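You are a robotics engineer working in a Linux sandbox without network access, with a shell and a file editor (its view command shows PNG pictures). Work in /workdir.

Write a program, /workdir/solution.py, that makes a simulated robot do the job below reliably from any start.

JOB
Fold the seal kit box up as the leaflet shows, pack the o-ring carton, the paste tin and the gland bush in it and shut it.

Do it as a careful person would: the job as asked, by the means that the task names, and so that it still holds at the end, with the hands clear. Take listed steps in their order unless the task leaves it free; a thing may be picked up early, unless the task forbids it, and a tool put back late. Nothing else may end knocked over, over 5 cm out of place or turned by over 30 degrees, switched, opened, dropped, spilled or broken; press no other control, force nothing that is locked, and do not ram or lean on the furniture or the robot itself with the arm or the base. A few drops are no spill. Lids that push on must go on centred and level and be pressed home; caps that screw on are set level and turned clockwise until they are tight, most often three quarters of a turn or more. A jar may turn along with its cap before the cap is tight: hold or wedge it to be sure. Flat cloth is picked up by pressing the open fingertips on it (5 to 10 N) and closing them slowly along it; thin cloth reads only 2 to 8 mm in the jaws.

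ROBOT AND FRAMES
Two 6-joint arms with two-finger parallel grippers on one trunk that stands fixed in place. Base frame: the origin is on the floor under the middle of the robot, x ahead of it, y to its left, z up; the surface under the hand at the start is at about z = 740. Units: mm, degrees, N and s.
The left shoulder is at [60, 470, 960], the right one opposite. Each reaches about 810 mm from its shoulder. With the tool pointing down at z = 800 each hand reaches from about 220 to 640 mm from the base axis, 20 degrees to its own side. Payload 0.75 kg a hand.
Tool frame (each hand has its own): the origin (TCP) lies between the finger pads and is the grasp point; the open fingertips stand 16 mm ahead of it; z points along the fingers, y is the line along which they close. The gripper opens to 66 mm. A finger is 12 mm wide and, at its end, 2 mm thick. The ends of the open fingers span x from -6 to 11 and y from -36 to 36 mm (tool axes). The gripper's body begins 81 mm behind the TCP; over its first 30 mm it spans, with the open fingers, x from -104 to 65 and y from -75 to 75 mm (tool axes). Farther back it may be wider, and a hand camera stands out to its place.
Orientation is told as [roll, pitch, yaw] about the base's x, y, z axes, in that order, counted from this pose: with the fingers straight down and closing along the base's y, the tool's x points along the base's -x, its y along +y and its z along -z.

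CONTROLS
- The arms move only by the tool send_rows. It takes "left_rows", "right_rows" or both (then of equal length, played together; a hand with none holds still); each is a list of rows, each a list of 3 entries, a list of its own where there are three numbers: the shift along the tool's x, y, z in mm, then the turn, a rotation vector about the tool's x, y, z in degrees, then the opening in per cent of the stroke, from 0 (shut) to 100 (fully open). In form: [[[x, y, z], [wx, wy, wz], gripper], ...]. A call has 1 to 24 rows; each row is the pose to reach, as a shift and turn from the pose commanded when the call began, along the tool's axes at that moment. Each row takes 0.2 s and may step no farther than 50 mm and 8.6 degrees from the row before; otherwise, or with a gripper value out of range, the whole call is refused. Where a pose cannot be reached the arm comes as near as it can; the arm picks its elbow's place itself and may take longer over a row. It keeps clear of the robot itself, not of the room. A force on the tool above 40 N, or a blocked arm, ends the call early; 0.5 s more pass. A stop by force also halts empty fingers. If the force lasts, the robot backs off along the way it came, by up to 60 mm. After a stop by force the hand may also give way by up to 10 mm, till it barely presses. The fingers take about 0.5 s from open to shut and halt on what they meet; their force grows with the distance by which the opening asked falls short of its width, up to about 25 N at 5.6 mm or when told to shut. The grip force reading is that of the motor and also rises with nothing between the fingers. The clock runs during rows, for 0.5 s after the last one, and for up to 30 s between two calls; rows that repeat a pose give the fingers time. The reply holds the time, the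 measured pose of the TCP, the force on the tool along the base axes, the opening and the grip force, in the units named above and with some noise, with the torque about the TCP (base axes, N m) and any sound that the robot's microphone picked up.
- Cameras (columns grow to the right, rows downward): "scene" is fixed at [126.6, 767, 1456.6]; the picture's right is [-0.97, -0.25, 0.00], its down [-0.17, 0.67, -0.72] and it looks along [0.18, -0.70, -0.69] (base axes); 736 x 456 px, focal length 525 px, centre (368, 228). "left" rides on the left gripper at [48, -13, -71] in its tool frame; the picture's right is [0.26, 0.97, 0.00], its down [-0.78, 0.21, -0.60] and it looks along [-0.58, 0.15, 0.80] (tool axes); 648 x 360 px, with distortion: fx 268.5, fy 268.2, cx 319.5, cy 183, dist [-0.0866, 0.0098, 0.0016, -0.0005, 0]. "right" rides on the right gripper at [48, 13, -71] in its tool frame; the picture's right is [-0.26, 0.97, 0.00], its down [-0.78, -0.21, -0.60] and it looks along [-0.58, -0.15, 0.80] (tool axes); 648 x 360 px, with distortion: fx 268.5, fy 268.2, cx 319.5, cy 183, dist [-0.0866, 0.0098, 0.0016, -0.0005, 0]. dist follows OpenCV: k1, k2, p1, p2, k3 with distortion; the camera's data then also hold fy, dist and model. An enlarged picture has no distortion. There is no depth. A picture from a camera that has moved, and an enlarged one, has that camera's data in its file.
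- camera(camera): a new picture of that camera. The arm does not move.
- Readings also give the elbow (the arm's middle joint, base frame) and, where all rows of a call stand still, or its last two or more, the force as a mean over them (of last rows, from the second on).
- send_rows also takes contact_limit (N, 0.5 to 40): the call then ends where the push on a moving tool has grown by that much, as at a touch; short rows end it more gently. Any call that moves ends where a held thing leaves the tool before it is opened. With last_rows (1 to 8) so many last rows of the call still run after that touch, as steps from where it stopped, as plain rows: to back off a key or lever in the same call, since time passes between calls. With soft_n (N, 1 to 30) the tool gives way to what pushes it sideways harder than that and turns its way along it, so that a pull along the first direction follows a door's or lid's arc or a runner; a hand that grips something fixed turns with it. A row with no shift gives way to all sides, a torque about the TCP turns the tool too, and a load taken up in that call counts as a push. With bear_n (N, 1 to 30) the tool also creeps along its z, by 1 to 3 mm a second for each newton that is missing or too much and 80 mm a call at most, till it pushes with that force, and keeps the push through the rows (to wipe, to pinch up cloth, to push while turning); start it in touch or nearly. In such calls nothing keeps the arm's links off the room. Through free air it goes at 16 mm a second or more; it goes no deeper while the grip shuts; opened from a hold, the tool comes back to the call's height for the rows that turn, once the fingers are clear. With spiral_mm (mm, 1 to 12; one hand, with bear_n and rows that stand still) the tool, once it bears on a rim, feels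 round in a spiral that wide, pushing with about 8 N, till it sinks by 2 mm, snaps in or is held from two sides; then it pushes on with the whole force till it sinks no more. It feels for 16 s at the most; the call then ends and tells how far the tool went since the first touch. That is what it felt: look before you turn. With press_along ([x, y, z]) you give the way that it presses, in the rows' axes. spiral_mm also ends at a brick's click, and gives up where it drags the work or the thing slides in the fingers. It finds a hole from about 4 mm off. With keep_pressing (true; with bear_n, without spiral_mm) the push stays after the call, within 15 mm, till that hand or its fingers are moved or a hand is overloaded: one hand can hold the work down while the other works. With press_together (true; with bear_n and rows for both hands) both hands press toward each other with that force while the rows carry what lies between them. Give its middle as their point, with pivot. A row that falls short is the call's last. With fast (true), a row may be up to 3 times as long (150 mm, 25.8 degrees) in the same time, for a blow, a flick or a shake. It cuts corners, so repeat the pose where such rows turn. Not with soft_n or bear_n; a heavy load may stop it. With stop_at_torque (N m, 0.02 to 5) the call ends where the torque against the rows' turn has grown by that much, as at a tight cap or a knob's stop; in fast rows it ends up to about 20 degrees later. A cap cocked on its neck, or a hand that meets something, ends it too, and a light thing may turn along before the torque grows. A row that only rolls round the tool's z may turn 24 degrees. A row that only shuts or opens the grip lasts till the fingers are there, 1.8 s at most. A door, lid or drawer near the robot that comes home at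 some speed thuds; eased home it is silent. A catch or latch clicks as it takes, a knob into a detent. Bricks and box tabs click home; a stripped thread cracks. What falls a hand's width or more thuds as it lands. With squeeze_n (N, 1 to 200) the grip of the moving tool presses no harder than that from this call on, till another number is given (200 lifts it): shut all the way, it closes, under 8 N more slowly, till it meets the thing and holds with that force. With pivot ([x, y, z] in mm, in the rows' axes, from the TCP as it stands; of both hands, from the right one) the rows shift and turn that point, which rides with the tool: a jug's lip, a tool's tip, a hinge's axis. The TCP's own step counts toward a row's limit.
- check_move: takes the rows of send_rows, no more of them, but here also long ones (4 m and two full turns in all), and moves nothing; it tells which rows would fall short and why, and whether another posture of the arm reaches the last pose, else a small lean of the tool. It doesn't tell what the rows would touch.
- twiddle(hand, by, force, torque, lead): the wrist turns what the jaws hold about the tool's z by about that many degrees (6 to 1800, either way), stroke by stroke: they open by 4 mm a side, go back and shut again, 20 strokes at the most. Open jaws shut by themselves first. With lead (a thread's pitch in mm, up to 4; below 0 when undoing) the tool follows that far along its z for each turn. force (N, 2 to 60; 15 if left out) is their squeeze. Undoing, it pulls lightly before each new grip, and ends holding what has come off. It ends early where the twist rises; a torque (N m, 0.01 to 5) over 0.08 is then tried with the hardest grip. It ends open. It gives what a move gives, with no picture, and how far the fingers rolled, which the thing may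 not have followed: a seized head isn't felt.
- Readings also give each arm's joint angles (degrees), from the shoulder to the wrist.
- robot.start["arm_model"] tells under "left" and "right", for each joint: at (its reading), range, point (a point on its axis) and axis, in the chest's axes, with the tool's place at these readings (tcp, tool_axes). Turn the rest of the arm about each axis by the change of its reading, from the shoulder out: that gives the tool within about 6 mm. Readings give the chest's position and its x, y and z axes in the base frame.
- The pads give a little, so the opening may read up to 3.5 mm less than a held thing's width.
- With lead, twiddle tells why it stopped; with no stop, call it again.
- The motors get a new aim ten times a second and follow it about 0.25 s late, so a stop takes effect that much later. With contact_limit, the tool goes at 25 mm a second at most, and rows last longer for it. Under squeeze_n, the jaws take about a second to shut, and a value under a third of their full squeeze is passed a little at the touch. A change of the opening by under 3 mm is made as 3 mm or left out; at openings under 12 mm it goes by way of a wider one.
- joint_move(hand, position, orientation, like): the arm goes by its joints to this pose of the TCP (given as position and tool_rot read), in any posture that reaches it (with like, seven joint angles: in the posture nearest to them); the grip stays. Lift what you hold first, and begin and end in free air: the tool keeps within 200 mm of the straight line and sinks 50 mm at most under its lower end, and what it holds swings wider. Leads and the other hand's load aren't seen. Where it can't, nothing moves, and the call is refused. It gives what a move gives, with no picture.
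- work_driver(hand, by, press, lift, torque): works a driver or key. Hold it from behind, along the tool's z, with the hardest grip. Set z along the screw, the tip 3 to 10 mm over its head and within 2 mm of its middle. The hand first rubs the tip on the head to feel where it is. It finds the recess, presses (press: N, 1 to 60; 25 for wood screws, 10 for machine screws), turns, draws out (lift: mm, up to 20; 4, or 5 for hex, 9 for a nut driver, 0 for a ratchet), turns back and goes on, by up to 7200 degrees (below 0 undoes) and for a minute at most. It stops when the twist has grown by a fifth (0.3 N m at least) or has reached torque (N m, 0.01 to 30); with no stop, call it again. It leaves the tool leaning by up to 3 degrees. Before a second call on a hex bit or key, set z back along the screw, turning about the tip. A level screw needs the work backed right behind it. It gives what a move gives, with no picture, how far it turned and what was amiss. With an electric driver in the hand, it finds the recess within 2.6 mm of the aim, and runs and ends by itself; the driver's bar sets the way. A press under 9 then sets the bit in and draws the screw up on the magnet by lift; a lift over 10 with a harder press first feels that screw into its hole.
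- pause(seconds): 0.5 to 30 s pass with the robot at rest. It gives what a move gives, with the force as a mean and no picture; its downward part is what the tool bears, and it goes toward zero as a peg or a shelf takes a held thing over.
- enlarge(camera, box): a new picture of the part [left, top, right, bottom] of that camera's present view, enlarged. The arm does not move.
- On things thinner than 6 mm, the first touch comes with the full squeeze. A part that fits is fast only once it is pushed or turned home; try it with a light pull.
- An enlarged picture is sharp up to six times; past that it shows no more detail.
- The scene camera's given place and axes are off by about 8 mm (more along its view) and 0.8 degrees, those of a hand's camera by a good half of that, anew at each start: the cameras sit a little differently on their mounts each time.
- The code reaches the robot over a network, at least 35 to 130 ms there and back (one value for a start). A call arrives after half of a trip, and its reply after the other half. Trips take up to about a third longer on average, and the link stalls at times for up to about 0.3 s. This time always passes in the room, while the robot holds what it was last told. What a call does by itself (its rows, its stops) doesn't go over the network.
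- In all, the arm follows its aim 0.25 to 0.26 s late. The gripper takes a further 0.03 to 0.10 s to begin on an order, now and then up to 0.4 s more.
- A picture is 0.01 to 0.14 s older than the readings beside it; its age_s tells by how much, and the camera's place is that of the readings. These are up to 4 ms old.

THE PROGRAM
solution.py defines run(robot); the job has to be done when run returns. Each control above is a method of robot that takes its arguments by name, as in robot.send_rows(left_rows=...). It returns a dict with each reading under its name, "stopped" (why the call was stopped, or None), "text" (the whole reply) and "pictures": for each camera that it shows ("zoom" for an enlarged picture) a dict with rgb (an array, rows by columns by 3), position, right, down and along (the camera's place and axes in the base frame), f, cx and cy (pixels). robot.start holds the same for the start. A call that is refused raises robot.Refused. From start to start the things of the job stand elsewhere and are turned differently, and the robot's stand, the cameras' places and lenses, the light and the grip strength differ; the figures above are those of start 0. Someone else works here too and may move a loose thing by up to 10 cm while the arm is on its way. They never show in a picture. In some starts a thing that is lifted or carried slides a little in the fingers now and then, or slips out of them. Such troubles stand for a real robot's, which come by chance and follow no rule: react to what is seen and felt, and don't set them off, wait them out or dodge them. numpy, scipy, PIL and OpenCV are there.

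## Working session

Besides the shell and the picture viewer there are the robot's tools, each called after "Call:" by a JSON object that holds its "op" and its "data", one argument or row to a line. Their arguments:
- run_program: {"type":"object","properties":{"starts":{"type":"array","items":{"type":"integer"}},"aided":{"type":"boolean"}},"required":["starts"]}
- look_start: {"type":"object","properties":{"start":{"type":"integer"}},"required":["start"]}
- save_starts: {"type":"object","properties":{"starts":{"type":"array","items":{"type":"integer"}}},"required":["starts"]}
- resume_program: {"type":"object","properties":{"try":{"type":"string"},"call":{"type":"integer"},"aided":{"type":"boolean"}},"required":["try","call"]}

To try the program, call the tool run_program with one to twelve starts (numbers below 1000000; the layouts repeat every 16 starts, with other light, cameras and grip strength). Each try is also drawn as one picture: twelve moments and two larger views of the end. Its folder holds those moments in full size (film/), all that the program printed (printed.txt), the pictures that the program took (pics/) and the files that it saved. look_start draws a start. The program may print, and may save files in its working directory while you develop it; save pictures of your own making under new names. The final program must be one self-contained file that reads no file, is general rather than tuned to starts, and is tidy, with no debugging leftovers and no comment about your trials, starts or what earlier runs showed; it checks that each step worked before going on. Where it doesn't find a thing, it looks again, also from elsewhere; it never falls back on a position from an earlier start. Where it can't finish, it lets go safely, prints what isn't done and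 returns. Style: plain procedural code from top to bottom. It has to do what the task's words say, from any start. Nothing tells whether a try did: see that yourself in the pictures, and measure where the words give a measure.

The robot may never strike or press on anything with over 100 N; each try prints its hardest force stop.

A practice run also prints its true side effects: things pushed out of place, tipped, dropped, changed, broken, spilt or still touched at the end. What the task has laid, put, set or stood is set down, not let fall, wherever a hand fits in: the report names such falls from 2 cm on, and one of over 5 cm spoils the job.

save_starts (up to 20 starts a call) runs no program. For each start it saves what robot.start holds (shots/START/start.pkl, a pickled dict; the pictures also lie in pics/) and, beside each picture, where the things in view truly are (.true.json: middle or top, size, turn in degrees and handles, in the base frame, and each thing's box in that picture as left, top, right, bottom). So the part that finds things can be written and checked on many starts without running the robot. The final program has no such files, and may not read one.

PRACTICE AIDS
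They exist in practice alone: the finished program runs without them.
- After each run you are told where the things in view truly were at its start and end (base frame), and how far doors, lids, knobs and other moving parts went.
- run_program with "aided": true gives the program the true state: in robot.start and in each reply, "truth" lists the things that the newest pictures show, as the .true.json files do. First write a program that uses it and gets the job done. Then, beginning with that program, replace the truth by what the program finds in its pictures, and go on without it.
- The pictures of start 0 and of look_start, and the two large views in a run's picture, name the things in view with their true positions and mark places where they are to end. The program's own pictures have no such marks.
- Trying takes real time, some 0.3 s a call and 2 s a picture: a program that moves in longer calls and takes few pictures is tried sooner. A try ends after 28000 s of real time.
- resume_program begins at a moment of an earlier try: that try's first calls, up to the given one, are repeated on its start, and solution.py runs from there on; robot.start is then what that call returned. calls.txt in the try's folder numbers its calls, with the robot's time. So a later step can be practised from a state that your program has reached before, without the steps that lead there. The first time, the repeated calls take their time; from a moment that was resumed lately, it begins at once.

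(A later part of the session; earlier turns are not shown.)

View /workdir/runs/058_start12/pics/541_zoom.png

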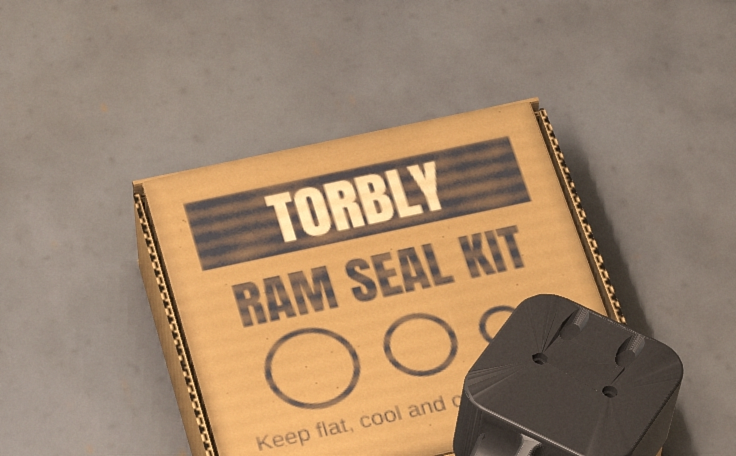

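```bash
cd /workdir; ls; ls dev tmp; wc -l dev/[a-z]_*.py dev/vis.py; cat dev/mk.py
```

```text
dev
pics
runs
shots
solution.py
start0
tmp
dev:
a_base.py
b_room.py
c_box.py
e1.py
e2.py
e3.py
e_hold.py
f_fold.py
fake.py
g_ears.py
h_front.py
i_lid.py
kin.py
lib0.py
mk.py
plot.py
vis.py
x1.py
x10.py
x11.py
x12.py
x13.py
x14.py
x15.py
x16.py
x17.py
x18.py
x19.py
x2.py
x20.py
x21.py
x22.py
x23.py
x24.py
x25.py
x26.py
x27.py
x28.py
x29.py
x3.py
x30.py
x31.py
x32.py
x33.py
x34.py
x35.py
x36.py
x4.py
x5.py
x6.py
x7.py
x8.py
x9.py
z_dev.py

tmp:
a.png
b.png
cal1.py
cal2.py
cal3.py
cal4.py
cal5.py
cal_12_left.png
cal_12_right.png
cal_8_left.png
cal_8_right.png
fm.py
fr.py
gr.py
lay.py
leaf0.png
leaf1.png
lg.py
log.pkl
marks.pkl
o1.txt
o2.txt
o3.txt
p.sh
rect.png
rect.py
rect2.py
reg.py
s5.py
scenes0.png
scenes1.png
scenes2.png
scenes3.png
st.py
sv.py
sv2.py
sv3.py
t.py
top.py
top2.py
w1.py
w2.py
w3.py
w4.py
w5.py
  279 dev/a_base.py
  130 dev/b_room.py
   64 dev/c_box.py
   57 dev/e_hold.py
  184 dev/f_fold.py
   58 dev/g_ears.py
  131 dev/h_front.py
  129 dev/i_lid.py
   96 dev/z_dev.py
   81 dev/vis.py
 1209 total
"""mk.py exp.py [run_dir mark]: builds solution.py from the parts, with an optional saved state."""
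import sys, glob, pickle, base64
src = "".join(open(f).read() for f in sorted(glob.glob("/workdir/dev/[a-y]_*.py"))) + open("/workdir/dev/z_dev.py").read()
if len(sys.argv) > 2:
    m = pickle.load(open(glob.glob(f"/workdir/runs/{sys.argv[2]}*/marks.pkl")[0], "rb"))[sys.argv[3]]
    src += f"STATE = {base64.b64encode(pickle.dumps(m))!r}\n"; print("resume call", m[0])
open("/workdir/solution.py", "w").write(src + open(sys.argv[1]).read())
compile(open("/workdir/solution.py").read(), "solution.py", "exec")
```

```bash
cd /workdir; cat dev/a_base.py dev/b_room.py
```

```text
import re

import numpy as np
import cv2
from scipy.ndimage import map_coordinates
from scipy.spatial.transform import Rotation

HANDS = ("left", "right")
SIDE = {"left": -1.0, "right": 1.0}
OTHER = {"left": "right", "right": "left"}
TABLE = 740.0
R0 = np.diag([-1.0, 1.0, -1.0])
S = {}          # all that the program knows at the moment


class Failed(Exception):
    """A step could not be done."""


# ---------------------------------------------------------------- geometry

def unit(v):
    v = np.asarray(v, float)
    return v / np.linalg.norm(v)


def sin(a):
    return np.sin(np.radians(a))


def cos(a):
    return np.cos(np.radians(a))


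def rx(a):
    return np.array([[1, 0, 0], [0, cos(a), -sin(a)], [0, sin(a), cos(a)]])


def ry(a):
    return np.array([[cos(a), 0, sin(a)], [0, 1, 0], [-sin(a), 0, cos(a)]])


def rz(a):
    return np.array([[cos(a), -sin(a), 0], [sin(a), cos(a), 0], [0, 0, 1]])


def rv(v):
    """Rotation matrix of a rotation vector in degrees."""
    return cv2.Rodrigues(np.radians(np.asarray(v, float)))[0]


def vr(R):
    return Rotation.from_matrix(R).as_rotvec(degrees=True)


def pose(p, R=np.eye(3)):
    T = np.eye(4)
    T[:3, :3], T[:3, 3] = R, p
    return T


def inv(T):
    return pose(-T[:3, :3].T @ T[:3, 3], T[:3, :3].T)


def tf(T, P):
    return np.asarray(P, float) @ T[:3, :3].T + T[:3, 3]


def delta(x):
    return pose(x[:3], rv(x[3:6]))


def blend(A, B, s):
    return pose(A[:3, 3] * (1 - s) + B[:3, 3] * s, A[:3, :3] @ rv(vr(A[:3, :3].T @ B[:3, :3]) * s))


def apart(A, B):
    """Distance and angle between two poses."""
    c = (np.trace(A[:3, :3].T @ B[:3, :3]) - 1) / 2
    return np.linalg.norm(A[:3, 3] - B[:3, 3]), np.degrees(np.arccos(np.clip(c, -1, 1)))


def lean(bearing, tilt, roll=0.0):
    """Tool whose wrist leans toward the bearing; at roll 0 the hand camera is on the under side."""
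    return rz(bearing) @ ry(tilt) @ rz(180 + roll) @ R0


# ---------------------------------------------------------------- the arms

TOOL = np.array([[0, 0, 1.0], [0, 1, 0], [-1, 0, 0]])
UPPER, FORE, HAND = np.hypot(60, 300), 300.0, 199.8
LIMITS = np.array([[-175, 175], [-104, 70], [2, 178], [-175, 175], [-105, 126], [-175, 175.0]])
FRICTION = np.array([0.24, 0.62, 0.5, 0.2, 0.15, 0.25])     # degrees by which a joint trails its aim
SOFTNESS = np.array([0.78, 0.24, 0.255, 1.11, 0.715, 1.1])      # degrees by which it gives to 1 N m
NONE = np.zeros(3)


def chain(h, q):
    """Tool pose, and a point and the axis of every joint."""
    s = SIDE[h]
    shoulder = np.array([60, -470 * s, 960.0])
    R1 = rz(s * q[0])
    elbow = shoulder + R1 @ ry(q[1]) @ [60, 0, 300]
    R3 = R1 @ ry(q[1] + q[2] - 90)
    wrist = elbow + R3[:, 0] * FORE
    R4 = R3 @ rx(s * q[3])
    R6 = R4 @ ry(q[4]) @ rx(s * q[5])
    points = np.array([shoulder, shoulder, elbow, wrist, wrist, wrist])
    axes = np.array([[0, 0, s], R1[:, 1], R1[:, 1], s * R3[:, 0], R4[:, 1], s * R6[:, 0]])
    return pose(wrist + R6[:, 0] * HAND, R6 @ TOOL), points, axes


def fk(h, q):
    return chain(h, q)[0]


def ik(h, T, near=None):
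    """Joint angles for a tool pose, with the wrist nearest to a given posture; None if out of reach."""
    s = SIDE[h]
    d = T[:3, 3] - T[:3, 2] * HAND - [60, -470 * s, 960]
    L = np.linalg.norm(d)
    if not 100 < L < UPPER + FORE - 0.05:
        return None
    q0 = s * np.degrees(np.arctan2(d[1], d[0]))
    up = np.degrees(np.arctan2(np.hypot(d[0], d[1]), d[2]) - np.arccos((UPPER**2 + L * L - FORE**2) / (2 * UPPER * L)))
    q1 = up - np.degrees(np.arctan2(60, 300))
    q2 = up + 180 - np.degrees(np.arccos((UPPER**2 + FORE**2 - L * L) / (2 * UPPER * FORE))) - q1
    M = (rz(s * q0) @ ry(q1 + q2 - 90)).T @ T[:3, :3] @ TOOL.T
    a, b, c = np.degrees([np.arctan2(M[1, 0], -M[2, 0]), np.arccos(np.clip(M[0, 0], -1, 1)), np.arctan2(M[0, 1], M[0, 2])])
    both = (np.array([[q0, q1, q2, s * a, b, s * c], [q0, q1, q2, s * a + 180, -b, s * c + 180]]) + 180) % 360 - 180
    if near is None:
        return both[0]
    return both[np.abs(both - near)[:, 3:5].sum(1).argmin()]


def sag(h, q):
    """Degrees by which each joint gives under the arm's own weight."""
    T, points, axes = chain(h, q)
    torque = np.zeros(6)
    for last, at, kg in ((1, points[1] + 0.65 * (points[2] - points[1]), 0.8),
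                         (2, points[2] + 0.55 * (points[3] - points[2]), 0.75),
                         (5, tf(T, [-8, 0, -125]), 0.75)):
        r = at - points[:last + 1]
        torque[:last + 1] += 0.0062 * kg * (r[:, 0] * axes[:last + 1, 1] - r[:, 1] * axes[:last + 1, 0])
    return torque * SOFTNESS


def strain(h, q, push):
    """Degrees by which each joint has to be sent past its place for the fingertips to push with a force (and torque)."""
    T, points, axes = chain(h, q)
    torque = np.cross(tf(T, [4, 0, 16]) - points, push[:3]) / 1000 + (push[3:] if len(push) > 3 else 0)
    return (torque * axes).sum(1) * SOFTNESS


def read_pose(h, reply):
    return pose(reply[h + "_position"], Rotation.from_euler("xyz", reply[h + "_tool_rot"], degrees=True).as_matrix() @ R0)


def take_readings(reply):
    for h in HANDS:
        rough = np.delete(np.array(reply[h + "_joint angles"], float), 2)
        q = ik(h, read_pose(h, reply), rough)
        S[h]["q"] = rough if q is None else q
        S[h]["width"] = reply[h + "_width"]
        S[h]["force"] = np.array(reply[h + "_contact_force"], float)
    S["clicks"] = S.get("clicks", 0) + sum(line.count("click") for line in reply["text"].split("\n") if line.startswith("heard"))


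def here(h):
    """Where the tool truly is."""
    return fk(h, S[h]["q"] + S[h]["offset"])


def aimed(h):
    """Where the tool was last sent."""
    return fk(h, S[h]["aim"])


def begin(robot):
    S["robot"] = robot
    for h in HANDS:
        S[h] = {"offset": np.zeros(6)}
    take_readings(robot.start)
    for h in HANDS:
        rebase(h)
        S[h]["grip"] = min(100.0, S[h]["width"] / 0.66)


def rebase(h):
    """Work out the pose that the motors were told from the pose where the free arm has come to rest."""
    arm = S[h]
    arm.update(told=fk(h, arm["q"] - sag(h, arm["q"])), aim=arm["q"] + arm["offset"], drag=np.zeros(6), past=np.zeros(6),
               push=NONE, trim=NONE, unsure=False)


def follow(targets, resume, **options):
    """Send the motors through poses and openings. A stop makes the robot forget what it was told."""
    steps = {h: [(S[h]["told"], None)] for h in targets}
    for i in range(max(map(len, targets.values()))):
        now = {h: t[min(i, len(t) - 1)] for h, t in targets.items()}
        parts = int((np.array([apart(steps[h][-1][0], now[h][0]) for h in now]) / [45, 8.4]).max()) + 1
        for h, (T, grip) in now.items():
            steps[h] += [(blend(steps[h][-1][0], T, (k + 1) / parts), grip) for k in range(parts)]
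    for first in range(0, len(steps[h]) - 1, 24):
        rows = {}
        for h in steps:
            start = inv(steps[h][first][0])
            moves = [(start @ T, grip) for T, grip in steps[h][first + 1:first + 25]]
            rows[h + "_rows"] = [[T[:3, 3].tolist(), vr(T[:3, :3]).tolist(), float(grip)] for T, grip in moves]
            S[h]["told"] = steps[h][first + len(moves)][0]
        reply = S["robot"].send_rows(**rows, **options)
        take_readings(reply)
        if reply["stopped"]:
            print("stopped:", reply["stopped"])
            row = re.search(r"row (\d+)", reply["stopped"])
            rest = {h: steps[h][first + int(row[1]):] if row and h in steps else [(S[h]["told"], S[h]["grip"])] for h in HANDS}
            again = resume > 0 and row and "left the tool" in reply["stopped"]
            for h in HANDS:
                arm, touching = S[h], np.any(S[h]["push"])
                if not again:
                    rebase(h)
                arm.update(told=fk(h, arm["q"] - (0.3 if touching else 1) * sag(h, arm["q"])), unsure=True)
            return bool(again) and follow(rest, resume - 1, **options)
    return True


def play(paths, resume=3, **options):
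    """Run rows, given for each hand as (true joint angles, opening, push); sag and friction are made up for."""
    targets = {h: [] for h in paths}
    for h, path in paths.items():
        arm = S[h]
        for q, grip, push in path:
            past = strain(h, q, push)
            arm["drag"] = np.clip(arm["drag"] + (q + past - arm["aim"] - arm["past"]) / (0.3 * FRICTION), -1, 1)
            arm.update(aim=q, grip=grip, push=push, past=past)
            targets[h].append((pose(arm["trim"]) @ fk(h, q + past - arm["offset"] - sag(h, q) + FRICTION * arm["drag"]), grip))
    return follow(targets, resume, **options)


def through(h, poses, grip=None, step=12.0, start=None, push=NONE):
    """Rows along straight lines through the poses."""
    grip = S[h]["grip"] if grip is None else grip
    q = S[h]["aim"] if start is None else start
    A, rows = fk(h, q), []
    for B in poses:
        far, turn = apart(A, B)
        n = int(max(1, np.ceil(far / step), np.ceil(turn / 5.5)))
        for i in range(n):
            q = ik(h, blend(A, B, (i + 1) / n), q)
            if q is None:
                raise Failed(f"the {h} hand cannot reach where it has to go")
            rows.append((q, grip, np.asarray(push, float)))
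        A = B
    return rows


def swing(h, postures, grip=None):
    """Rows along straight lines in joint space through the postures."""
    grip = S[h]["grip"] if grip is None else grip
    a, rows = S[h]["aim"], []
    for b in postures:
        Ts = [fk(h, a + (b - a) * s) for s in np.linspace(0, 1, 13)]
        most = max(max(far / 32, turn / 6.3) for far, turn in map(apart, Ts, Ts[1:]))
        n = int(max(1, np.ceil(12 * most)))
        rows += [(a + (b - a) * (i + 1) / n, grip, NONE) for i in range(n)]
        a = b
    return rows


def settle(h):
    """Make up, till the next move through free air, for what the free hand has come to rest off its aim."""
    arm, target = S[h], S[h]["aim"]
    for within in (2.0, 3.0, 3.0):
        miss = here(h)[:3, 3] - fk(h, target)[:3, 3]
        if np.linalg.norm(miss) < within:
            return
        arm.update(trim=arm["trim"] - 0.85 * miss, aim=(target + arm["q"] + arm["offset"]) / 2)
        play({h: [(target, arm["grip"], NONE)] * 3})


# ---------------------------------------------------------------- keeping clear

def block(lo, hi, T=np.eye(4), spacing=30.0):
    """A cuboid: the inverse of its pose, its half sizes and points along its edges."""
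    lo, hi = np.minimum(lo, hi).astype(float), np.maximum(lo, hi).astype(float)
    ticks = [np.linspace(a, b, int(np.ceil((b - a) / spacing)) + 1) for a, b in zip(lo, hi)]
    grid = np.stack(np.meshgrid(*ticks), -1).reshape(-1, 3)
    edge = ((grid == lo) | (grid == hi)).sum(1) >= 2
    return inv(T @ pose((lo + hi) / 2))[None], (hi - lo)[None] / 2, tf(T, grid[edge])


def join(*shapes):
    return tuple(np.concatenate(part) for part in zip(*shapes))


def moved(T, shape):
    return shape[0] @ inv(T), shape[1], tf(T, shape[2])


def distance(points, shape):
    """Least distance of the points from the shape; below zero if one lies inside."""
    d = np.abs(points @ shape[0][:, :3, :3].transpose(0, 2, 1) + shape[0][:, None, :3, 3]) - shape[1][:, None]
    deepest = np.maximum(np.maximum(d[..., 0], d[..., 1]), d[..., 2]).min()
    d = np.maximum(d, 0)
    return deepest if deepest < 0 else np.sqrt(np.einsum("ijk,ijk->ij", d, d).min())


def gap(a, b):
    return min(distance(a[2], b), distance(b[2], a))


PALM = join(block([-20, -77, -100], [28, 77, -73]), block([-33, -33, -135], [33, 33, -100]),
            block([-107, -27, -141], [-33, 27, -103]), block([28, -25, -92], [70, 25, -70]),
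            block([-42, -42, -240], [42, 42, -135], spacing=55))
FINGER = join(block([-24, 0, -73], [32, 27, -40]), block([-13, 0, -40], [22, 20, -15]),
              block([-5, 0, -15], [14, 11, 3]), block([-1, 0, 3], [10, 5, 16]))
FOREARM = block([30, -38, -38], [300, 38, 38], spacing=45)
PLATFORM = block([-300, -700, 700], [170, 700, 833], spacing=2000)


def hand_shape(width):
    mirror = pose([9, -width / 2, 0], rz(180))
    return join(PALM, moved(pose([0, width / 2, 0]), FINGER), moved(mirror, FINGER))


def arm_shape(h, q, hand):
    T, points, axes = chain(h, q)
    along = unit(points[3] - points[2])
    forearm = pose(points[2], np.column_stack([along, axes[2], np.cross(along, axes[2])]))
    return join(moved(T, hand), moved(forearm, FOREARM))


def other_arm(h):
    o = OTHER[h]
    return arm_shape(o, S[o]["aim"], hand_shape(S[o]["width"]))


def joint_room(h, q):
    """Degrees left to the nearest end of a joint, to a straight wrist or to a straight elbow."""
    q = q - S[h]["offset"]
    return min((q - LIMITS[:, 0]).min(), (LIMITS[:, 1] - q).min(), q[4] - 10, q[2] - 18)


def room(h, q, hand, things=()):
    """Millimetres by which an arm keeps clear of the robot, the furniture and other things, beyond a margin."""
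    arm = arm_shape(h, q, hand)
    as_read = tf(fk(h, q - S[h]["offset"]), hand[2])
    least = min(distance(as_read, PLATFORM) - 8, distance(arm[2], PLATFORM) - 5, arm[2][:len(PALM[2]), 2].min() - TABLE - 10)
    for shape, margin in (*S["fixtures"], *things):
        least = min(least, gap(arm, shape) - margin)
    return least


def postures(h, poses, width, things=()):
    """Joint angles for a run of poses; None if one is out of reach or not clear."""
    qs = [ik(h, T) for T in poses]
    if any(q is None or joint_room(h, q) < 3 for q in qs) or any(np.abs(a - b).max() > 120 for a, b in zip(qs, qs[1:])):
        return None
    hand = hand_shape(width)
    return qs if all(room(h, q, hand, things) >= 0 for q in qs) else None


def route(h, goal, hand, things):
    """Postures by which the arm gets to the goal without touching anything."""
    start = S[h]["aim"]
    ends = [min(0.0, room(h, q, hand, things)) - 1.5 for q in (start, goal)]

    def free(a, b):
        n = int(np.abs((b - a) * [8, 8, 7, 3, 4, 2]).max() / 14) + 2
        least = min(ends[0] if a is start else 0, ends[1] if b is goal else 0)
        order = sorted(np.arange(1, n) / n, key=lambda s: (s * 4) % 1)
        return all(room(h, a + (b - a) * s, hand, things) >= least for s in order)

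    def ways_out(q):
        T = fk(h, q)
        toward = unit(np.r_[[60, -470 * SIDE[h]] - T[:2, 3], 0])
        shifts = [d * v for d in (35, 70, 120, 180) for v in ([0, 0, 1.0], -T[:3, 2], [0, 0, 1] + 0.6 * toward) @ np.eye(3)]
        found = [ik(h, pose(shift) @ T) for shift in shifts]
        return [w for w in found if w is not None and joint_room(h, w) > 2 and room(h, w, hand, things) >= 0]

    if free(start, goal):
        return [goal]
    outs = [start] + [w for w in ways_out(start) if free(start, w)]
    ins = [goal] + [w for w in ways_out(goal) if free(w, goal)]
    for _, a, b in sorted(((i + j, a, b) for i, a in enumerate(outs) for j, b in enumerate(ins)), key=lambda t: t[0])[1:]:
        if free(a, b):
            return [w for w in (a, b) if w is not start and w is not goal] + [goal]
    rng = np.random.default_rng(0)
    for _ in range(150):
        a, b = outs[rng.integers(len(outs))], ins[rng.integers(len(ins))]
        via = (a + b) / 2 + [0, -15, -15, 0, 0, 0] + rng.normal(0, [15, 15, 20, 20, 20, 30])
        if joint_room(h, via) > 2 and room(h, via, hand, things) >= 0 and free(a, via) and free(via, b):
            return [w for w in (a, via, b) if w is not start and w is not goal] + [goal]
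    raise Failed(f"the {h} hand finds no free way")


def go(h, goal, grip=None, things=None):
    """Move an arm through free air to a posture."""
    grip = S[h]["grip"] if grip is None else grip
    things = surroundings(h) if things is None else things
    way = route(h, goal, hand_shape(max(S[h]["width"], grip * 0.66)), things)
    S[h]["trim"] = NONE
    if not play({h: swing(h, way, grip)}):
        raise Failed(f"the {h} hand met something on its way")
    if S[h]["unsure"]:
        arm = S[h]
        arm.update(told=fk(h, arm["q"] - sag(h, arm["q"]) + FRICTION * arm["drag"]), aim=arm["q"] + arm["offset"], unsure=False)
        play({h: swing(h, [goal])})
```

```bash
cd /workdir; cat dev/c_box.py dev/e_hold.py dev/f_fold.py
```

```text
# ---------------------------------------------------------------- the box
# Its frame: the middle of the floor's under side; x (u) away from the robot, y (v) toward the lid.

def both_halves(half):
    return half + [(-u, v) for u, v in half[::-1]]


def make_panels():
    """For each panel: the panel that it hangs on, a point and the axis of its crease, and its outline."""
    panels = {"floor": (None, (0, 0), (1, 0), both_halves([(86.5, -81.5), (86.5, 81.6)])),
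              "front": ("floor", (0, -81.5), (-1, 0), both_halves([(88.4, -132.5), (88.4, -85), (86.5, -81.5)])),
              "top": ("front", (0, -132.5), (-1, 0), both_halves([(83.8, -139.4), (84, -132.5)])),
              "inner": ("top", (0, -139.4), (-1, 0), both_halves([(80.2, -190.6), (83.8, -139.4)])),
              "back": ("floor", (0, 81.6), (1, 0), both_halves([(86.3, 81.6), (86.3, 132.4)])),
              "lid": ("back", (0, 132.4), (1, 0), both_halves([(82.3, 132.4), (82.3, 286)])),
              "flap": ("lid", (0, 286), (1, 0), both_halves([(76.9, 286), (65.4, 328.8)]))}
    for name, s in (("far", 1), ("near", -1)):
        for key, parent, point, axis, outline in (
                (name, "floor", (86.5 * s, 0), (0, -s), [(86.5, -79.5), (137.5, -79.5), (137.5, 79.5), (86.5, 79.5)]),
                (name + " front ear", name, (0, -78.3), (-1, 0), [(89.7, -140), (125.2, -140), (135.6, -119.5), (135.6, -78.3), (89.7, -78.3)]),
                (name + " back ear", name, (0, 78.3), (1, 0), [(89.7, 78.3), (135.5, 78.3), (135.5, 116.5), (125.2, 136.6), (89.7, 136.6)]),
                (name + " wing", "lid", (81.6 * s, 0), (0, -s),
                 [(81.6, 139.4), (91, 141), (98.6, 146.2), (107, 155), (115, 168), (124.6, 186.4), (124.6, 262.2), (81.6, 280)])):
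            panels[key] = (parent, point, axis, [(s * u, v) for u, v in outline[::s]])
    return panels


PANELS = make_panels()
CARD = 3.0
ITEMS = {"o-ring carton": (70, 50, 20), "paste tin": (47, 47, 19), "gland bush": (42, 42, 20)}
SLABS = {k: block([*np.min(p[3], 0), 0], [*np.max(p[3], 0), CARD]) for k, p in PANELS.items()}


def panel_poses(box, angles):
    poses = {None: box}
    for key, (parent, point, axis, _) in PANELS.items():
        R, p = rv(np.r_[axis, 0] * angles.get(key, 0.0)), np.r_[point, CARD / 2]
        poses[key] = poses[parent] @ pose(p - R @ p, R)
    return poses


def box_shape(without=(), standing=False):
    """The box as it stands now; with standing, only the panels that rise from the table."""
    poses = panel_poses(S["box"], S["angles"])
    slabs = [moved(poses[k], SLABS[k]) for k in PANELS if not k.startswith(tuple(without))]
    slabs = [s for s in slabs if not standing or s[2][:, 2].max() > TABLE + 12]
    return [join(*slabs)] if slabs else []


def item_shapes(without=None):
    return [block([-ITEMS[k][0] / 2, -ITEMS[k][1] / 2, 0], [ITEMS[k][0] / 2, ITEMS[k][1] / 2, ITEMS[k][2]], T)
            for k, T in S["items"].items() if k != without]


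def surroundings(h):
    """All that a hand has to keep clear of on its way, with a margin for each."""
    return [(other_arm(h), 20)] + [(s, 10) for s in box_shape() + item_shapes()]


def neighbours(h, without=()):
    """All that a hand has to keep clear of while it works on some panels."""
    return [(other_arm(h), 12)] + [(s, 2) for s in box_shape(without, True)] + [(s, 4) for s in item_shapes()]


# ---------------------------------------------------------------- fingertips

TIP = np.array([4.5, 0, 17.0])
UP = np.array([0, 0, 1.0])


def tip_at(point, R):
    return pose(point - R @ TIP, R)


def raised(T, by):
    return pose(UP * by) @ T


def homeward(h, point):
    """Bearing from a point to a hand's shoulder."""
    return np.degrees(np.arctan2(-470 * SIDE[h] - point[1], 60 - point[0]))


def swept(h, qs, width):
    hand = hand_shape(width)
    return [(arm_shape(h, q, hand), 12) for q in qs]


def plan_holder(h, spots, things):
    """Postures above and on the card, for holding it down on the table with both fingertips."""
    things = [(s, 3) for s in box_shape(standing=True) + item_shapes()] + things
    for tilt in (20, 30, 38):
        for spot in spots:
            point = tf(S["box"], [*spot, CARD + 1.3 + 5 * sin(tilt)])
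            for swing in (0, 25, -25, 50, -50):
                for roll in (0, 180):
                    T = tip_at(point, lean(homeward(h, point) + swing, tilt, roll))
                    qs = postures(h, [T, T @ pose([0, 0, -35])], 40, things)
                    if qs:
                        return qs[::-1]
    return None


def hold_down(h, qs, force=22.0):
    go(h, qs[0], 40 / 0.66)
    settle(h)
    rows = through(h, [fk(h, qs[1])], step=8)
    play({h: rows + [(qs[1], S[h]["grip"], -UP * f) for f in np.linspace(3, force, 4)]})


def lift_off(h):
    T = aimed(h)
    play({h: [(S[h]["aim"], S[h]["grip"], S[h]["push"] * k) for k in (0.6, 0.2)] + through(h, [T @ pose([0, 0, -35])])})


def park(h):
    """Take a hand out of the other one's way."""
    spot = np.array([300, -260 * SIDE[h], 1010])
    go(h, ik(h, tip_at(spot, lean(homeward(h, spot), 15))))


# ---------------------------------------------------------------- folding a flap with one hand

# For each flap: its width, and places along its crease where the fingers can take it.
FLAPS = {"far": (51, (10, 35, -15, 60, -40, -62)), "near": (51, (10, 35, -15, 60, -40, -62)),
         "far wing": (43, (222, 202, 246)), "near wing": (43, (222, 202, 246)),
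         "flap": (42.8, (0, 25, -25, 48, -48)), "inner": (51.2, (0, -18, 18, -73, 73))}
SKIN = 2.3          # height over a surface at which a fingertip's model point lies when the finger touches


def crease_frame(key, spot):
    """On the table under a crease; x points along the flat flap, z up."""
    parent, point, axis, _ = PANELS[key]
    base = panel_poses(S["box"], S["angles"])["lid"] if parent == "lid" else S["box"]
    return base @ pose([*(point + np.abs(axis) * spot), 0], rz(np.degrees(np.arctan2(axis[0], -axis[1]))))


def jaw(K, point, tilt, hold, finger, width, depth=0.0):
    """Pose astride a crease, tilted inward, with the outer (1) or inner (-1) pad at a point, depth over its tip."""
    side, cant = hold
    R = ry(-tilt) @ rx(cant) @ lean(0, 0, 90 * side)
    low = 4.5 + 4.5 * np.clip(cant / 12, -1, 1) * -side
    return K @ pose(point - R @ [low, finger * side * width / 2, 16 - depth], R)


def pad_push(T, force, hold, finger, width):
    """The push of one fingertip, as a force and a torque between the two."""
    return np.r_[force, np.cross(T[:3, :3] @ [0, finger * hold[0] * width / 2, 0], force) / 1000]


def choose_hold(key, poses, width, hands=HANDS):
    """The first hand, place and way of holding with which all the poses are in reach and clear."""
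    yielding = (key, "far front ear", "near front ear") if key == "inner" else (key,)
    things = {h: neighbours(h, yielding) for h in hands}
    for cant in (0, 14, -14, 26, -26):
        for h in hands:
            for spot in FLAPS[key][1]:
                K = crease_frame(key, spot)
                for hold in ((1, cant), (-1, cant)):
                    qs = postures(h, poses(K, hold), width, things[h])
                    if qs:
                        return h, K, hold, qs
    return None


def plan_stroke(key):
    width = FLAPS[key][0] + 10.5

    def poses(K, hold):
        return [jaw(K, [-3.5, 0, z], t, (hold[0], hold[1] * max(t, 0) / 45), -1, width)
                for z, t in ((32, -3), (5, -3), (5, 9), (5, 21), (5, 33), (5, 45), (36, 45))]
    return choose_hold(key, poses, width)


def edge_stroke(key):
    """Lift a flat flap: one fingertip holds the card down at the crease, the other takes the edge up by friction."""
    h, K, hold, qs = with_room(lambda: plan_stroke(key))
    span = FLAPS[key][0] + 3.5
    wide, loose = span + 7, span - 16

    def row(tilt, width, opening, force, z=CARD + SKIN):
        inside = np.interp(tilt, [10, 25], [3.5, 0.5])
        T = jaw(K, [-inside, 0, z], tilt, (hold[0], hold[1] * max(tilt, 0) / 45), -1, width)
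        return ik(h, T), opening / 0.66, pad_push(T, np.array([0, 0, -force]), hold, -1, width)

    go(h, qs[0], wide / 0.66)
    play({h: [row(-3, wide, wide, 0, z) for z in (22, 13, 13)]})
    settle(h)
    play({h: [row(-3, wide, wide, f, z) for f, z in ((0, 9), (2, 5.3), (8, 5.3), (18, 5.3))]})
    play({h: [row(-3, w, loose, 18) for w in np.linspace(wide, span, 5)] + [row(-3, span, loose, 18)] * 2 +
         [row(t, np.interp(t, [10, 25], [span, span - 6]), loose, np.interp(t, [15, 35], [18, 10]))
          for t in np.linspace(-3, 45, 15)[1:]]}, squeeze_n=12)
    held = max(S[h]["width"], span - 9)
    print(key, h, hold, "stroke: width", S[h]["width"], tr())
    play({h: [row(45, held + w, held + 9, 6) for w in (0, 2, 6, 9)] + [row(45, held + 9, held + 9, 0, z) for z in (9, 20, 36)]})
    return h


def pinch_pose(K, key, hold, angle, tilt, depth, width):
    """Pose with the outer pad on the edge of a flap that stands at an angle."""
    return jaw(K, ry(-angle) @ [FLAPS[key][0], 0, -1.5] + [0, 0, 1.5], tilt, hold, 1, width, depth)


def pinch_plan(key, turn_to=None):
    """How to get the fingers round a flap's edge, and, if asked, to turn it over from there."""
    angle = S["angles"][key]
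    tilt = max(-9.0, angle - 90) if angle > 30 or turn_to else -9.0
    depth = min(14.0, (FLAPS[key][0] * sin(angle) - 3.5) / cos(tilt) - 1)
    slack = 3 + depth * np.tan(np.radians(90 - angle + tilt))

    def poses(K, hold):
        T = pinch_pose(K, key, hold, angle, tilt, depth, slack)
        turned = [pinch_pose(K, key, hold, a, a - 90, depth, 3) for a in np.linspace(85, turn_to or 85, 5)]
        return [T @ pose([0, 0, -30]), T] + (turned if turn_to else [])
    found = choose_hold(key, poses, slack + 16)
    return found and (*found, tilt, depth, slack)


def pinch(key, turn_to=None):
    """Take a flap by its faces; as the fingers shut, it comes upright between them."""
    h, K, hold, qs, tilt, depth, slack = with_room(lambda: pinch_plan(key, turn_to))
    angle, T = S["angles"][key], fk(h, qs[1])
    go(h, qs[0], (slack + 16) / 0.66)
    play({h: through(h, [T @ pose([0, 0, -depth - 6])], step=8)})
    settle(h)
    play({h: through(h, [T], step=6)})
    rows = [(qs[1], max(0, slack - 4) / 0.66, NONE)] * 2
    for a in np.arange(angle + 7, 90 + tilt + 7, 7):
        a = min(a, 90 + tilt)
        width = 3 + depth * np.tan(np.radians(90 - a + tilt))
        T = pose([0, 0, 1.5]) @ pinch_pose(K, key, hold, a, tilt, depth, width)
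        rows.append((ik(h, T), max(0, width - 10) / 0.66, NONE))
    play({h: rows + [(rows[-1][0], 0, NONE)] * 3}, squeeze_n=200)
    print(key, "pinch: width", S[h]["width"], "depth", round(depth), tr())
    return h, K, hold, 90 + tilt, depth


def let_go(h, opening=30.0):
    T = aimed(h)
    play({h: [(S[h]["aim"], opening / 0.66, NONE)] * 3 + through(h, [T @ pose([0, 0, -35])], opening / 0.66)})


def overfold(key, peak, seconds):
    """Turn a flap over in the fingers, press it on down till its crease sets, and ease it back."""
    h, K, hold, angle, depth = pinch(key, 133)
    thin = S[h]["width"]

    def turn(a, b):
        poses = [pose([0, 0, 1]) @ pinch_pose(K, key, hold, c, c - 90, depth, 3) for c in np.linspace(a, b, 10)[1:]]
        return [(ik(h, T), 0, NONE) for T in poses]

    def press(a, force):
        tilt = np.interp(a, [133, 147, 165], [43, 39, 33])
        point = ry(-a) @ [FLAPS[key][0] - depth, 0, -1.5] + [0, 0, 1.5]
        return ik(h, jaw(K, point, tilt, hold, 1, 3 + depth * sin(a - 90 - tilt))), 0, -UP * force

    if 0.8 < thin < 9:
        play({h: turn(angle, 133) + [press(135, 5), press(136, 10)]})
        force, waited = 16.0, 0
        for _ in range(20):
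            play({h: [press(peak, force)] * 2}, squeeze_n=10)
            along = (inv(K) @ here(h))[:3, 2]
            short = peak - 90 - np.degrees(np.arctan2(along[0], -along[2]) + np.arctan2(S[h]["width"] - thin + 0.5, depth))
            print("pressed", round(force, 1), S[h]["width"], round(peak - short, 1), S[h]["force"], tr())
            if waited >= seconds:
                break
            if short < 1.5 or force > 26:
                force -= 5 * (waited == 0)
                waited += 3
                take_readings(S["robot"].pause(seconds=1 if waited == 3 else 2.5))
            force = np.clip(force + np.clip(1.2 * short, -4, 3), 2, 28)
        for row in (press(142, force / 2), press(137, 1), turn(134, 133)[-1]):
            play({h: [row] * 2})
        play({h: turn(133, 93)}, squeeze_n=200)
    let_go(h)
    return h


def start_crease(key):
    for _ in range(5):
        if S["angles"].get(key, 0) > 16:
            return
        look(edge_stroke(key), key)
    raise Failed(f"the {key} panel does not come up")


def drag(target, key):
    """Move the box to a new place on the table by one of its walls."""
    h, K, hold, angle, depth = pinch(key)
    grasp, start = inv(S["box"]) @ pose([0, 0, 1]) @ aimed(h), S["box"]
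    far, turn = apart(start, target)
    n = int(max(far / 10, turn / 3)) + 1
    play({h: [(ik(h, blend(start, target, (i + 1) / n) @ grasp), 0, NONE) for i in range(n)]})
    S["box"] = target
    let_go(h)
    look(h, key)


def with_room(plan):
    found = plan()
    if not found:
        raise Failed("no room")
    return found
```

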